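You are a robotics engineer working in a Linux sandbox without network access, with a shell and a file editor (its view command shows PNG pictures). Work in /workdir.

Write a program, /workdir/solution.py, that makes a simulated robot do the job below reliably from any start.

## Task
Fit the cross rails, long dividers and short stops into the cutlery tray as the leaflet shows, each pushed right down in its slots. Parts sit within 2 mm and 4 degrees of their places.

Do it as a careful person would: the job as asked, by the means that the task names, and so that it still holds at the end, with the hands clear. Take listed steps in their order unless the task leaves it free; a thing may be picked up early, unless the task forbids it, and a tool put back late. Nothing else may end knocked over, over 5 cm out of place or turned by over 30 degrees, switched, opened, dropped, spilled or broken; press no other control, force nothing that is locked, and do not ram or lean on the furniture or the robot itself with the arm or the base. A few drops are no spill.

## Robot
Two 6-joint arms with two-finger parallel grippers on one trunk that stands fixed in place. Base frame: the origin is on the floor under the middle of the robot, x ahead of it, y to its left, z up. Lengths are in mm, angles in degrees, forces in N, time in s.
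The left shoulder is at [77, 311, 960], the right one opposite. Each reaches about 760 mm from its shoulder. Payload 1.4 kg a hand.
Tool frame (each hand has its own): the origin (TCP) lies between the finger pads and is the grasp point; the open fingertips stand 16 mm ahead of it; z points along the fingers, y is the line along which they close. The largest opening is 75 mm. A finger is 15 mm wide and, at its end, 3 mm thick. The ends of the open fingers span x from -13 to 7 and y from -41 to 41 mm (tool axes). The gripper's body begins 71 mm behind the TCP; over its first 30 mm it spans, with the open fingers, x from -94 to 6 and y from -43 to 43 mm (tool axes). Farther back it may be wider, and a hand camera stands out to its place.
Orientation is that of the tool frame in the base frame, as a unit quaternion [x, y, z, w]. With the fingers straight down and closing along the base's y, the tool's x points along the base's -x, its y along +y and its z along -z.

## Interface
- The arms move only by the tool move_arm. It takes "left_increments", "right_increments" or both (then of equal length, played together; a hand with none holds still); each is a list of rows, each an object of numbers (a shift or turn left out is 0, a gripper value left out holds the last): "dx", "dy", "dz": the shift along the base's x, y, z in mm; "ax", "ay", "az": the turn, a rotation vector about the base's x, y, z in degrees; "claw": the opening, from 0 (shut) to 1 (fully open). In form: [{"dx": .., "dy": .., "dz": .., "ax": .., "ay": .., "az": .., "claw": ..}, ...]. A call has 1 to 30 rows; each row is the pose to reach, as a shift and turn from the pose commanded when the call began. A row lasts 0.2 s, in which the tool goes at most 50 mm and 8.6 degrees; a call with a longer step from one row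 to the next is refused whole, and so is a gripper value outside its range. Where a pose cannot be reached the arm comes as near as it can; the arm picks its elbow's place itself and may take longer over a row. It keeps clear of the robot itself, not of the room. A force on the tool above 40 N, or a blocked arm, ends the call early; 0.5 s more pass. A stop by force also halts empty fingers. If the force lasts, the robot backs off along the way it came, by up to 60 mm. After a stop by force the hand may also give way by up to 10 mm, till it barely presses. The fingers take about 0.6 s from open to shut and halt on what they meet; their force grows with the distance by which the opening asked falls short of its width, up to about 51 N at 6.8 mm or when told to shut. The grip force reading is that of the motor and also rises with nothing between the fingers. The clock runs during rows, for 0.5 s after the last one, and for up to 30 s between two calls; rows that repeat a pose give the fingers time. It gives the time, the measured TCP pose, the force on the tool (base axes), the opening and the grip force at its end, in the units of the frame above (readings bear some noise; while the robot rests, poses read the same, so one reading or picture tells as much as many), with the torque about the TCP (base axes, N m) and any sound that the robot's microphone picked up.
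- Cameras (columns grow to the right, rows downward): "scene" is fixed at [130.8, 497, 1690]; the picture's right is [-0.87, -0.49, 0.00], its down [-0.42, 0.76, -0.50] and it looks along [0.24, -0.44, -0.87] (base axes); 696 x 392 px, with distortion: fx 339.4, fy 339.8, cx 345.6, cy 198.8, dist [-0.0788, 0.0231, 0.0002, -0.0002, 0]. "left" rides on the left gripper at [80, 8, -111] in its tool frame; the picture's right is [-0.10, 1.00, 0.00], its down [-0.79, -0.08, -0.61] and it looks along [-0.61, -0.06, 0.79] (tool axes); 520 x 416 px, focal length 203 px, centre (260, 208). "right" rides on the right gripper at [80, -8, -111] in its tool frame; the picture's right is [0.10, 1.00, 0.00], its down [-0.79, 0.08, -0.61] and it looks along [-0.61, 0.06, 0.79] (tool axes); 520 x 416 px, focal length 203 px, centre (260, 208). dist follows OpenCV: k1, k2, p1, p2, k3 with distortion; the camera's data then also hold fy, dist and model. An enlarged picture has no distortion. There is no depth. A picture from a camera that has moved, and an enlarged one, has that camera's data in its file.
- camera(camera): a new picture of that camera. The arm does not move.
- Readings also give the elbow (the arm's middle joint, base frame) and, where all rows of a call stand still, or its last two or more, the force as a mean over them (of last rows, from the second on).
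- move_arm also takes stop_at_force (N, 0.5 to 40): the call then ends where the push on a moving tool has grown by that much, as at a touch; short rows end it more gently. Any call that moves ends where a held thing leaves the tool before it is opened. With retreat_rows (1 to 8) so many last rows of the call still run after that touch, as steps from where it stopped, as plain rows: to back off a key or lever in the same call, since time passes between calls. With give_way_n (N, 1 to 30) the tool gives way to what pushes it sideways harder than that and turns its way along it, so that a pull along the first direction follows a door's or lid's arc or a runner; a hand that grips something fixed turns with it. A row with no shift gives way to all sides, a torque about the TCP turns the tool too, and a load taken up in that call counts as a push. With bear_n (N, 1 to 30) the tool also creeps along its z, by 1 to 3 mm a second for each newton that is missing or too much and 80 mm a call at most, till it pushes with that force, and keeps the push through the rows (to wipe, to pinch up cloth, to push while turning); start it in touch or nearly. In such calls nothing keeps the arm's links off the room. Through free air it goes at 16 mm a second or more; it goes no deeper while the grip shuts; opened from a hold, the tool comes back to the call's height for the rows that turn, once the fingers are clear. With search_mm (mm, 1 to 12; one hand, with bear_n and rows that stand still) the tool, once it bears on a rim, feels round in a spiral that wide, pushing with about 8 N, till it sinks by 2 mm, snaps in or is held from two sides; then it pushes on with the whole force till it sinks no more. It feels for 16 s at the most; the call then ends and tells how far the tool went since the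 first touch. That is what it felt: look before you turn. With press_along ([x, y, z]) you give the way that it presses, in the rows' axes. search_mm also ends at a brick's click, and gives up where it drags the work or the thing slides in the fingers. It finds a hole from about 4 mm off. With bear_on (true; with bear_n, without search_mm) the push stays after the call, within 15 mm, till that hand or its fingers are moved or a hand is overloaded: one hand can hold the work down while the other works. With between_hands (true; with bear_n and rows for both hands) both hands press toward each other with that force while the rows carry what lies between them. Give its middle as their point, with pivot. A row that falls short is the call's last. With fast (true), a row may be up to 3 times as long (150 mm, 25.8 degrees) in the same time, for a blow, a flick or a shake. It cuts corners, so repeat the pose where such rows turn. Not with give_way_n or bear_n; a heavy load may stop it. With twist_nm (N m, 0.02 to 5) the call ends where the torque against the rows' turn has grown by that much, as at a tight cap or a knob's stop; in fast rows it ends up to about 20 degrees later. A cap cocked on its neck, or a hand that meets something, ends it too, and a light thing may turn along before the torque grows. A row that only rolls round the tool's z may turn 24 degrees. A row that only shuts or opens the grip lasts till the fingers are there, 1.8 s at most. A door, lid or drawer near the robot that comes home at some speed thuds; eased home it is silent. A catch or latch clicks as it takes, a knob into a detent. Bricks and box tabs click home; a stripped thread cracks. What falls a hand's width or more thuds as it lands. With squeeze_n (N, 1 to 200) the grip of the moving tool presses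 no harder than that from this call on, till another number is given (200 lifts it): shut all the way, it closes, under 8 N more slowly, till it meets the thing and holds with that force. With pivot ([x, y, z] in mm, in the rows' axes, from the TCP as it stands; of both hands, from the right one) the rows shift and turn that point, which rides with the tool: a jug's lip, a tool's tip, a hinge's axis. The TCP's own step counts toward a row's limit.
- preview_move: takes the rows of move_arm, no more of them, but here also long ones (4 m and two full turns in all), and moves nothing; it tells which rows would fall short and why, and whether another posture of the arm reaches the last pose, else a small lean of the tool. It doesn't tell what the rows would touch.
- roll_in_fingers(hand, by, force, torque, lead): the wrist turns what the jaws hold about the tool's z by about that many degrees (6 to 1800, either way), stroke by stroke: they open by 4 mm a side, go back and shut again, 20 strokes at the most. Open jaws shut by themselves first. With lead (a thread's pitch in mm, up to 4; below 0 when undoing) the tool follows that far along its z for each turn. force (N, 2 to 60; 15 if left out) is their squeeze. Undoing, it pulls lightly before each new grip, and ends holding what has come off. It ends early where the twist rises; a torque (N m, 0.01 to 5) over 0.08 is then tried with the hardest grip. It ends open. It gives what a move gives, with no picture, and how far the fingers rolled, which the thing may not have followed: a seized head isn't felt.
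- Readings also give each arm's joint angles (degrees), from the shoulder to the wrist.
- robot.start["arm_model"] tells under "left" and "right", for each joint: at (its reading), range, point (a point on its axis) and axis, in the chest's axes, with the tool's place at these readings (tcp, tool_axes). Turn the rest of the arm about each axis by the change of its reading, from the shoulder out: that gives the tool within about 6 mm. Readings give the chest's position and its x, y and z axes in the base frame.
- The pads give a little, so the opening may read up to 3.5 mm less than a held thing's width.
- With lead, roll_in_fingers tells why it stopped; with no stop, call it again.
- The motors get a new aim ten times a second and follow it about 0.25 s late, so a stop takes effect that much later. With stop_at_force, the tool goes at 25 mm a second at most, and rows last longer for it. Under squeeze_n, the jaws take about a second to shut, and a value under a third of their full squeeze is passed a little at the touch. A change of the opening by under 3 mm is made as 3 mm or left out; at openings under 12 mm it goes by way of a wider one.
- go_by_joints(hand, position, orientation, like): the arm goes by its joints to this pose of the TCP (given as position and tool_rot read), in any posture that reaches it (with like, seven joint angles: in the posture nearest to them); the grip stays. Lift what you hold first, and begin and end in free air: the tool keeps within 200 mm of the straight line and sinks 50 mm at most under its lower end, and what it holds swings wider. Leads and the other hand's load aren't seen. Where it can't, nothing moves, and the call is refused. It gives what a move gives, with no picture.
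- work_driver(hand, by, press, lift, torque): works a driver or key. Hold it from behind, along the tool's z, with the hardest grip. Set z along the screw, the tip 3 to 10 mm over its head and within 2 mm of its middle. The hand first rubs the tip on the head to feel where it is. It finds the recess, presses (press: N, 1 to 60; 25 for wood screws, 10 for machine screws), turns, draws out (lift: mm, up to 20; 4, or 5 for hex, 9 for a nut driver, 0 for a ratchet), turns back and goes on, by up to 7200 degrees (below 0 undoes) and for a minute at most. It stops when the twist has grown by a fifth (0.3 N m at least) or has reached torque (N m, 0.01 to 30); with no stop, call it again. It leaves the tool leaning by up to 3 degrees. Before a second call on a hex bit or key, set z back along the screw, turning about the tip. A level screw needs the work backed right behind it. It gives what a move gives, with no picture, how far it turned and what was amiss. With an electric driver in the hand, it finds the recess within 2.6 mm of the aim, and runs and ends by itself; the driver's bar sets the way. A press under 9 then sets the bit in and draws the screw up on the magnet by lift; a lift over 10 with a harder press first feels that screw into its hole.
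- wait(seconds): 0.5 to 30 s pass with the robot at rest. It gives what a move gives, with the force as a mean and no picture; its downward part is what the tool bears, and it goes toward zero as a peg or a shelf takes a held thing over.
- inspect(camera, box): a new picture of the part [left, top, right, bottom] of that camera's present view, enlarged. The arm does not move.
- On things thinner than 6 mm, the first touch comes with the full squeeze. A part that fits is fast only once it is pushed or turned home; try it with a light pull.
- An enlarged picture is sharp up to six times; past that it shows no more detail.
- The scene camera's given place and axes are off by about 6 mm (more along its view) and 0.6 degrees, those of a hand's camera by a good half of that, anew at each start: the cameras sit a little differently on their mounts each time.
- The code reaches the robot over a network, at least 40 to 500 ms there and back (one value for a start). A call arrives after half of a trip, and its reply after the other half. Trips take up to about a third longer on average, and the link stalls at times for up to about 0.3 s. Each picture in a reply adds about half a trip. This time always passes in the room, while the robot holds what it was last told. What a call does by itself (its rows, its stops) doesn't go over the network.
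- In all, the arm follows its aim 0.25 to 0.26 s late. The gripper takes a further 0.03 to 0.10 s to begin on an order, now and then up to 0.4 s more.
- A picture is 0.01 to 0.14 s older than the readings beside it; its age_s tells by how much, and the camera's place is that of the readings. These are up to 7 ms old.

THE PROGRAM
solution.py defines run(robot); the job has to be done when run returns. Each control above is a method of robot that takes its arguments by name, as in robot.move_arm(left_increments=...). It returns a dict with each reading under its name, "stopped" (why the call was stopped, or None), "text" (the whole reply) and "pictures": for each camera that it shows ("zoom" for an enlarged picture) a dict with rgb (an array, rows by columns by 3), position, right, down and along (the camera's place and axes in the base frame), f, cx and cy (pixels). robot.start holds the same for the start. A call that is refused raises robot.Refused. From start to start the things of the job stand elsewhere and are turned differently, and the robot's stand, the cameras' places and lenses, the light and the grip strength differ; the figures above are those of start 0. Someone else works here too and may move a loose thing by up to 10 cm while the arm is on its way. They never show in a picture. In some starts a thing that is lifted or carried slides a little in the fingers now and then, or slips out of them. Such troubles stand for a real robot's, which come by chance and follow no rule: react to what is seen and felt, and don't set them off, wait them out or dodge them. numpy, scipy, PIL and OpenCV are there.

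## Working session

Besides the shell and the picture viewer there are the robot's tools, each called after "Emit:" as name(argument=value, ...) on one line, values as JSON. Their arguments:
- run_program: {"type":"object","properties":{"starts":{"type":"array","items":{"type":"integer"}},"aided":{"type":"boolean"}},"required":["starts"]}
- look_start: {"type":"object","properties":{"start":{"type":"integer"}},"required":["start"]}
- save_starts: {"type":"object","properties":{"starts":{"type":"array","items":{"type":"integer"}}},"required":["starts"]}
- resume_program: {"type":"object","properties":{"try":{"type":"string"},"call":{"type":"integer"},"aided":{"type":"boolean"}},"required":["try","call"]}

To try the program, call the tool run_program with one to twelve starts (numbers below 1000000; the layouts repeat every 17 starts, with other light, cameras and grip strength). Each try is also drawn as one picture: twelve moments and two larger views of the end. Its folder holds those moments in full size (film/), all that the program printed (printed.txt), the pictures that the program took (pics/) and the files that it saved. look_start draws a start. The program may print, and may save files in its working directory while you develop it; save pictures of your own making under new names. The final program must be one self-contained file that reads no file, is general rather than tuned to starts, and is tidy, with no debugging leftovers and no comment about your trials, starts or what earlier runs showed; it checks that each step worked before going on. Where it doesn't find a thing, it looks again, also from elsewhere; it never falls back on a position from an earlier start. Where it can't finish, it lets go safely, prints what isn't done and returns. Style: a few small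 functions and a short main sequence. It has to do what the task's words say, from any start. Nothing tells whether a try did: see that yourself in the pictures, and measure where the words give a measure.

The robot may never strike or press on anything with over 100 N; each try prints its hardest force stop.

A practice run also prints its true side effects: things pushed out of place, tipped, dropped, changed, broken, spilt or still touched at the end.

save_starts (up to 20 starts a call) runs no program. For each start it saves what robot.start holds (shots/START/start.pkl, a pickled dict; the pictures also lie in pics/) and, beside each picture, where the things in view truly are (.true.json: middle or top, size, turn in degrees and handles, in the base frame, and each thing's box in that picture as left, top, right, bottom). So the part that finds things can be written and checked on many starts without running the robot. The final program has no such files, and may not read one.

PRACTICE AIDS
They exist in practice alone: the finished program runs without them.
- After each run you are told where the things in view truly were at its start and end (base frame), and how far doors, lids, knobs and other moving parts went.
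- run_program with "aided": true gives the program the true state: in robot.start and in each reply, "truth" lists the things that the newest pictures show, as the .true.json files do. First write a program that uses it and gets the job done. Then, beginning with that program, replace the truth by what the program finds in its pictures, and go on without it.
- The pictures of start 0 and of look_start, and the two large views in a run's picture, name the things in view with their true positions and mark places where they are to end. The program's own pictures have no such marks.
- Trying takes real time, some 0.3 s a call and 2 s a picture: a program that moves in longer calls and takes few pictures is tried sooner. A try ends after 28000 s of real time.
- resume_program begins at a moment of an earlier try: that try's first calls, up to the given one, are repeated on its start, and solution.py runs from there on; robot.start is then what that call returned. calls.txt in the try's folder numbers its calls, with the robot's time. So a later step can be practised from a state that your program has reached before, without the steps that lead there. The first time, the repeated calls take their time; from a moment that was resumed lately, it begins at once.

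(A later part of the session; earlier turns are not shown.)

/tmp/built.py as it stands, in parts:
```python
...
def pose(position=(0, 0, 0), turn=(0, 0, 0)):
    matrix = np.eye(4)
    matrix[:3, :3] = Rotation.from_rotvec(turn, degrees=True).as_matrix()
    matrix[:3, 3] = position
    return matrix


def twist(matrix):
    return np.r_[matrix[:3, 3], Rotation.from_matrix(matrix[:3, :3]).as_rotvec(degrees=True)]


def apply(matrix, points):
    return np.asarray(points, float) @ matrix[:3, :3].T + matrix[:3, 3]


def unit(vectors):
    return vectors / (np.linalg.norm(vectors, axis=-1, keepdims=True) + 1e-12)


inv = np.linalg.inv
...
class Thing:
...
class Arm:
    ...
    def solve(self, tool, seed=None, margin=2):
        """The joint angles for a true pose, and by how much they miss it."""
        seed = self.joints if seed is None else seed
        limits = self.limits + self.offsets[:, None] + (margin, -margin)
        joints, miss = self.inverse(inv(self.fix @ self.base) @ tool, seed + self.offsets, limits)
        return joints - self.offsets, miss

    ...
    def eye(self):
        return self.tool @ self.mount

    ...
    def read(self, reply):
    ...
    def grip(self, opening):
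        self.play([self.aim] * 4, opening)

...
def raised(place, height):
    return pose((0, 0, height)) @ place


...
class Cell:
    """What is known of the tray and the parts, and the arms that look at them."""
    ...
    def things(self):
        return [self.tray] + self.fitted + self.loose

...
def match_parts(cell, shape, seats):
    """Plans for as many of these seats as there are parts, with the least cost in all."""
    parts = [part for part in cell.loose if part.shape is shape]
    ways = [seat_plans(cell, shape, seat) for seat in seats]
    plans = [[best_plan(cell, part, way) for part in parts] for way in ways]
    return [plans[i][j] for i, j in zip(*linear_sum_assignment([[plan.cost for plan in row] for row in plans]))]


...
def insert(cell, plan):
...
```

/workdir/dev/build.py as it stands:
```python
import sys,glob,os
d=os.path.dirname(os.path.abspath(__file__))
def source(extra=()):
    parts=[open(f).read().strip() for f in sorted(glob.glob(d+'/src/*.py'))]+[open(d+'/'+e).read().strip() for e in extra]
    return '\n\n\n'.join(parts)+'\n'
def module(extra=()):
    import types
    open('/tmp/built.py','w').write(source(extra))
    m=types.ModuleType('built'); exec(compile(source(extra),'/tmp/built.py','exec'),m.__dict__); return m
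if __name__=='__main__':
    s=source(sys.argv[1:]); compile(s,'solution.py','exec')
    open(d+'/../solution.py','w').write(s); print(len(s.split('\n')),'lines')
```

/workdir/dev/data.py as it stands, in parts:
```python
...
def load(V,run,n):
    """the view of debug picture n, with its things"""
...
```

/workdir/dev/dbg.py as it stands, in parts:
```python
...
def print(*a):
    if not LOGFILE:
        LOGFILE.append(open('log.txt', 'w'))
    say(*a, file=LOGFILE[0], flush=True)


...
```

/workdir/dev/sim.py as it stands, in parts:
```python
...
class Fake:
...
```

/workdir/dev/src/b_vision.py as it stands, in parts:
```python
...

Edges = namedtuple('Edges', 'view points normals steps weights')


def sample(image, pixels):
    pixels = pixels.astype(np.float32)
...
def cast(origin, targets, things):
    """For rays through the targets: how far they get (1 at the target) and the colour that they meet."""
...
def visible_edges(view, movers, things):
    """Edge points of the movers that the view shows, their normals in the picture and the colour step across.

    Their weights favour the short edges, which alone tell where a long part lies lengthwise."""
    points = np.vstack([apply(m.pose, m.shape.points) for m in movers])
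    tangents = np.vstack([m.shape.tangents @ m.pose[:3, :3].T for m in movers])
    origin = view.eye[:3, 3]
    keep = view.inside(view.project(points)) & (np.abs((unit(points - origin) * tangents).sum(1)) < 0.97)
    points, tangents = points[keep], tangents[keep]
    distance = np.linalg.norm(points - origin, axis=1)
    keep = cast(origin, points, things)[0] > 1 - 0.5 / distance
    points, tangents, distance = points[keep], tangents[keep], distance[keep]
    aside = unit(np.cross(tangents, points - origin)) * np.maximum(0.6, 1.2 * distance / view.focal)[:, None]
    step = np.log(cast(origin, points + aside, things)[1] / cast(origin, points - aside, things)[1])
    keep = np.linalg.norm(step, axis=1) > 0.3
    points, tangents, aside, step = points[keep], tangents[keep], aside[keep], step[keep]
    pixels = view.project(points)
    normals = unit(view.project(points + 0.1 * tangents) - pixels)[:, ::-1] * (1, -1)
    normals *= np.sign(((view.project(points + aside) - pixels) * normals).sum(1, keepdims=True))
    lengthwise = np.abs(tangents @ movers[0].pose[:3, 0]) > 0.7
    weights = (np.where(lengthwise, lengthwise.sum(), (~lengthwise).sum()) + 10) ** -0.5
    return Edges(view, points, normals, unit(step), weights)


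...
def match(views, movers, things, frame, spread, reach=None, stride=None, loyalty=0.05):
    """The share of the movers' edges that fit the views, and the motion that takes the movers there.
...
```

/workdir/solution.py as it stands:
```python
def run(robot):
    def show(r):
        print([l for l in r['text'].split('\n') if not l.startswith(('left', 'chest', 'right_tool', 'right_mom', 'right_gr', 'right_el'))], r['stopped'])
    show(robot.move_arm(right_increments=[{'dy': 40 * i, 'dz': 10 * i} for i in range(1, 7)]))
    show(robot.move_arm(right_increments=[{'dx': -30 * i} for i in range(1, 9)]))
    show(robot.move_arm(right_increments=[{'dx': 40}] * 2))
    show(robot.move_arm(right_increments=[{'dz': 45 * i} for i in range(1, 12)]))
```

View /tmp/a.png

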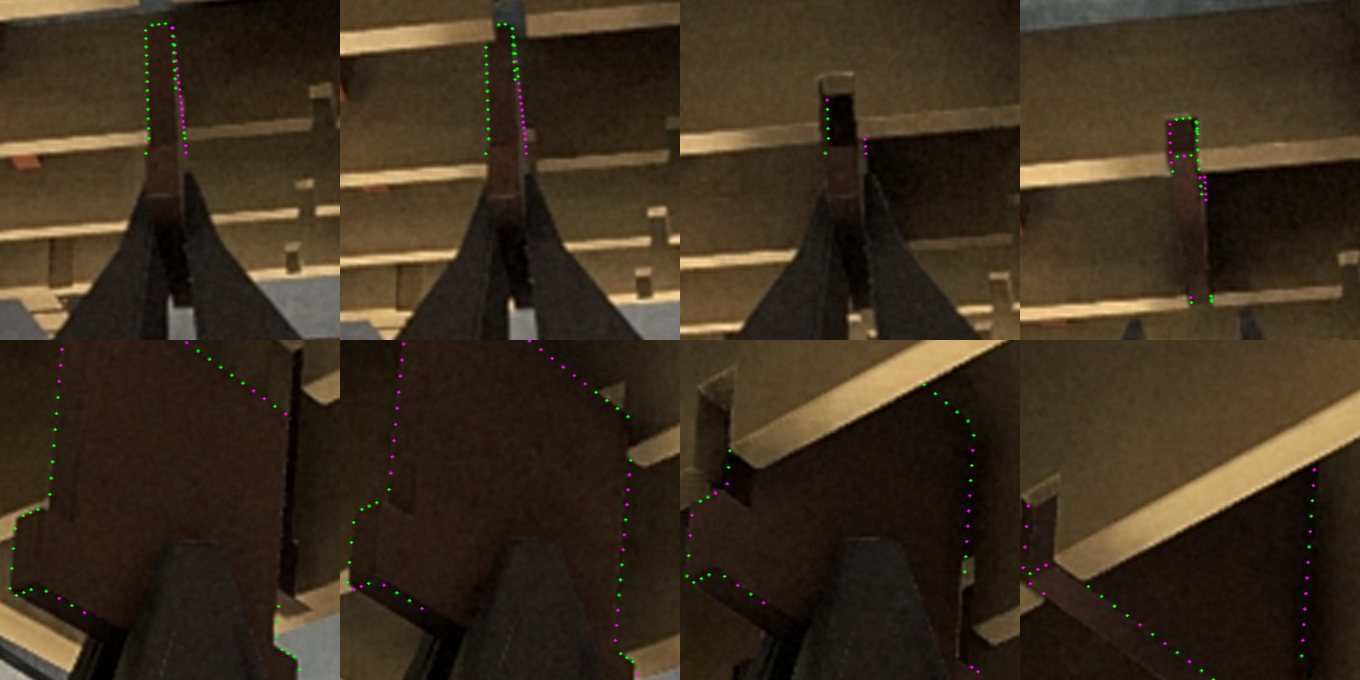

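```bash
cd /workdir/dev; python3 - <<'EOF'
import re
s=open('src/b_vision.py').read()
s=s.replace("""    step = np.log(cast(origin, points + aside, things)[1] / cast(origin, points - aside, things)[1])
""","""    step = np.log(cast(origin, points + aside, things)[1] / cast(origin, points - aside, things)[1]) @ TINT
""").replace("return Edges(view, points, normals, unit(step), weights)","return Edges(view, points, normals, unit(step) @ TINT, weights)")
s=s.replace("Edges = namedtuple('Edges', 'view points normals steps weights')\n","""Edges = namedtuple('Edges', 'view points normals steps weights')
# Shadows change the brightness but not the hue, so a step in hue counts three times.
TINT = 3 * np.eye(3) - 2 / 3
""")
open('src/b_vision.py','w').write(s)
EOF
cat > /tmp/t5.py <<'EOF'
import sys; sys.path.insert(0,'/workdir/dev')
import build,data,re,numpy as np,os
os.chdir('/tmp/sim')
V=build.module(['dbg.py'])
np.set_printoptions(precision=2,suppress=True,linewidth=200)
cases={}
for s in (0,2,7,13,16):
    run='/workdir/runs/013_start%d'%s
    L=open(run+'/log.txt').read().split('\n')
    for i,l in enumerate(L):
        if ' state ' in l and '_part' in L[i-1] and '_part' in L[i-2]:
            ns=[int(re.search(r'd(\d+)_',L[j])[1]) for j in (i-2,i-1)]
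            err=np.array(re.search(r'err=\[([^\]]*)',l)[1].split(),float)
            if np.abs(err[:3]).max()>1.5: continue
            vs=[data.load(V,run,n) for n in ns]
            if not vs[0][2]: continue
            cases.setdefault(vs[0][2][0].shape.name+('H' if 'home' in l else ''),[]).append(vs)
for name,cs in cases.items():
    cs=cs[::max(1,len(cs)//36)]
    for k in (1,2,3,4):
        V.TINT=k*np.eye(3)-(k-1)/3
        rng=np.random.default_rng(0)
        sh=[];ok=[];bad=[];ts=[];dev=[]
        for vs in cs:
            views=[v[0] for v in vs]; things=vs[0][1]; part=vs[0][2][0]; p0=part.pose
            fr=V.raised(p0,part.shape.size[2]-15)
            a,m=V.match(views,[part],things,fr,(.5,.5,.5,.25,.25,.25)); sh.append(a); dev.append(np.abs(V.twist(V.inv(fr)@m@fr)[:3]).max())
            sw=np.degrees(2/(part.shape.size[0]/2+15))
            d=rng.uniform(-1,1,3)*(6,6,2*sw)
            part.pose=fr@V.pose((d[0],0,d[1]),(0,d[2],0))@V.inv(fr)@p0
            bad.append(V.match(views,[part],things,fr,(.5,.5,.5,.25,.25,.25))[0])
            a,m=V.match(views,[part],things,fr,(1,.5,1,.25,.5,.25),(8,0,8,0,4*sw,0),(2,1,2,1,sw,1),0.15)
            ok.append(np.abs(V.apply(m@part.pose,part.shape.points)-V.apply(p0,part.shape.points)).max()<2)
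            part.pose=p0
            ts.append(V.match(views[1:],[things[0]],things,fr,(1,1,1,.25,.25,.25))[0])
        print(name,len(cs),'k',k,'share',np.percentile(sh,[0,10,50]),'wrong',np.percentile(bad,[50,90]),'recovered %.2f'%np.mean(ok),'dev %.2f'%np.mean(dev),'tray',np.percentile(ts,[0,50]),flush=True)
EOF
python3 /tmp/t5.py
```

```text
cross rail 64 k 1 share [0.54 0.61 0.71] wrong [0.37 0.5 ] recovered 0.69 dev 0.06 tray [0.85 0.93]
cross rail 64 k 2 share [0.56 0.68 0.74] wrong [0.43 0.57] recovered 0.75 dev 0.08 tray [0.87 0.92]
cross rail 64 k 3 share [0.65 0.7  0.78] wrong [0.45 0.58] recovered 0.73 dev 0.10 tray [0.87 0.91]
cross rail 64 k 4 share [0.65 0.73 0.79] wrong [0.46 0.6 ] recovered 0.70 dev 0.10 tray [0.86 0.91]
cross railH 10 k 1 share [0.72 0.74 0.87] wrong [0.56 0.65] recovered 0.80 dev 0.10 tray [0.85 0.92]
cross railH 10 k 2 share [0.75 0.75 0.92] wrong [0.58 0.71] recovered 0.80 dev 0.10 tray [0.87 0.92]
cross railH 10 k 3 share [0.76 0.78 0.94] wrong [0.6  0.73] recovered 0.80 dev 0.09 tray [0.88 0.9 ]
cross railH 10 k 4 share [0.74 0.82 0.94] wrong [0.62 0.74] recovered 0.80 dev 0.10 tray [0.88 0.9 ]
long divider 49 k 1 share [0.78 0.8  0.86] wrong [0.4  0.61] recovered 0.96 dev 0.06 tray [0.86 0.93]
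long divider 49 k 2 share [0.79 0.82 0.88] wrong [0.44 0.64] recovered 0.98 dev 0.07 tray [0.82 0.93]
long divider 49 k 3 share [0.78 0.83 0.89] wrong [0.44 0.66] recovered 0.96 dev 0.09 tray [0.8  0.91]
long divider 49 k 4 share [0.78 0.85 0.89] wrong [0.45 0.65] recovered 0.94 dev 0.09 tray [0.77 0.91]
long dividerH 15 k 1 share [0.82 0.84 0.92] wrong [0.56 0.78] recovered 1.00 dev 0.09 tray [0.9  0.93]
long dividerH 15 k 2 share [0.85 0.89 0.94] wrong [0.59 0.79] recovered 1.00 dev 0.10 tray [0.89 0.93]
long dividerH 15 k 3 share [0.88 0.89 0.94] wrong [0.59 0.8 ] recovered 1.00 dev 0.10 tray [0.86 0.91]
long dividerH 15 k 4 share [0.88 0.9  0.94] wrong [0.6 0.8] recovered 0.87 dev 0.10 tray [0.86 0.91]
short stop 54 k 1 share [0.38 0.52 0.67] wrong [0.34 0.47] recovered 0.52 dev 0.08 tray [0.56 0.82]
short stop 54 k 2 share [0.35 0.52 0.64] wrong [0.34 0.47] recovered 0.48 dev 0.08 tray [0.75 0.89]
short stop 54 k 3 share [0.35 0.56 0.67] wrong [0.35 0.49] recovered 0.48 dev 0.09 tray [0.74 0.89]
short stop 54 k 4 share [0.37 0.55 0.71] wrong [0.35 0.51] recovered 0.48 dev 0.09 tray [0.75 0.89]
short stopH 13 k 1 share [0.63 0.67 0.77] wrong [0.39 0.52] recovered 0.46 dev 0.15 tray [0.66 0.82]
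short stopH 13 k 2 share [0.45 0.48 0.59] wrong [0.31 0.44] recovered 0.62 dev 0.15 tray [0.73 0.88]
short stopH 13 k 3 share [0.58 0.61 0.74] wrong [0.39 0.62] recovered 0.62 dev 0.18 tray [0.79 0.88]
short stopH 13 k 4 share [0.59 0.63 0.82] wrong [0.44 0.67] recovered 0.46 dev 0.23 tray [0.8 0.9]
```

```bash
cd /workdir/dev; cat > /tmp/t6.py <<'EOF'
import sys,time; sys.path.insert(0,'/workdir/dev')
import build,sim,numpy as np
V=build.module(['dbg.py'])
for i in (0,4,7,14,6,1,9,13):
  for pull in (0,35,45,55):
    r=sim.Fake(V,i); cell=V.Cell(r)
    cell.tray=[t for t in r.things if t.shape is V.TRAY][0]; cell.loose=[t for t in r.things if t.shape is V.STOP]
    cell.tray.pose=cell.tray.pose@V.pose((-pull,0,0))
    cell.fitted=[V.Thing(k,cell.tray.pose@s) for k,s in V.SEATS if k is not V.STOP]
    t=time.time(); out=[]
    for p in V.match_parts(cell,V.STOP,[s for k,s in V.SEATS if k is V.STOP]):
        if p.arm is None: out.append('none'); continue
        q=[p.arm.solve(x,p.arm.zero)[0][2] for x in (p.part.pose@p.take,cell.tray.pose@p.seat@p.grip.pose)]
        out.append('%s c%.0f w%.0f l%.0f e%.0f/%.0f'%(p.arm.side[0],p.cost,p.grip.width,np.degrees(np.arccos(-p.grip.pose[2,2])),*q))
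    print(i,pull,' | '.join(out),'%.1fs'%(time.time()-t),flush=True)
    if i not in (0,4,7,14): break
EOF
python3 /tmp/t6.py
```

```text
0 0 l c15 w56 l45 e135/71 | l c12 w56 l45 e121/79 | l c44 w56 l45 e105/43 | l c37 w56 l45 e88/47 1.4s
0 35 l c14 w56 l40 e129/77 | l c10 w56 l35 e109/75 | l c16 w56 l45 e105/62 | l c18 w56 l45 e88/64 1.3s
0 45 l c14 w56 l35 e124/72 | l c10 w56 l35 e109/79 | l c14 w56 l45 e105/66 | l c16 w56 l45 e88/67 1.3s
0 55 l c13 w56 l35 e124/76 | l c9 w6 l40 e77/62 | l c12 w56 l45 e105/70 | l c15 w56 l45 e88/71 1.4s
4 0 l c15 w56 l45 e135/72 | l c12 w56 l45 e121/79 | l c43 w56 l45 e106/43 | l c37 w56 l45 e88/47 1.4s
4 35 l c14 w56 l40 e129/77 | l c10 w56 l35 e109/76 | l c16 w56 l45 e106/62 | l c18 w56 l45 e88/64 1.2s
4 45 l c13 w56 l35 e124/72 | l c10 w56 l35 e109/79 | l c14 w56 l45 e106/66 | l c16 w56 l45 e88/67 1.2s
4 55 l c13 w56 l35 e124/76 | l c9 w6 l40 e77/62 | l c12 w56 l45 e106/70 | l c15 w56 l45 e88/71 1.3s
7 0 l c15 w56 l45 e135/71 | l c12 w56 l45 e121/79 | l c44 w56 l45 e105/43 | l c37 w56 l45 e88/47 1.3s
7 35 l c14 w56 l40 e129/77 | l c10 w56 l35 e109/75 | l c16 w56 l45 e105/62 | l c18 w56 l45 e88/63 1.2s
7 45 l c14 w56 l35 e124/72 | l c10 w56 l35 e109/79 | l c14 w56 l45 e105/66 | l c16 w56 l45 e88/67 1.2s
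7 55 l c13 w56 l35 e124/76 | l c9 w6 l40 e77/62 | l c12 w56 l45 e105/70 | l c15 w56 l45 e88/71 1.3s
14 0 l c15 w56 l45 e135/71 | l c12 w56 l45 e121/79 | l c44 w56 l45 e106/43 | l c37 w56 l45 e88/47 1.3s
14 35 l c14 w56 l40 e129/77 | l c10 w56 l35 e109/75 | l c16 w56 l45 e106/62 | l c18 w56 l45 e88/64 1.3s
14 45 l c13 w56 l35 e124/72 | l c10 w56 l35 e109/79 | l c14 w56 l45 e106/66 | l c16 w56 l45 e88/67 1.3s
14 55 l c13 w56 l35 e124/76 | l c9 w6 l40 e77/62 | l c12 w56 l45 e106/70 | l c15 w56 l45 e88/71 1.4s
6 0 r c2 w6 l15 e73/74 | r c0 w6 l0 e87/89 | r c0 w6 l0 e72/80 | r c0 w6 l0 e97/100 1.0s
1 0 r c0 w6 l0 e97/77 | r c0 w6 l0 e87/100 | r c0 w6 l0 e72/94 | r c0 w6 l0 e52/113 0.9s
9 0 r c0 w6 l0 e97/77 | r c0 w6 l0 e87/100 | r c0 w6 l0 e72/94 | r c0 w6 l0 e52/113 0.9s
13 0 l c0 w6 l0 e148/104 | l c0 w6 l0 e143/99 | l c0 w6 l0 e136/74 | l c1 w6 l10 e132/78 1.2s
```

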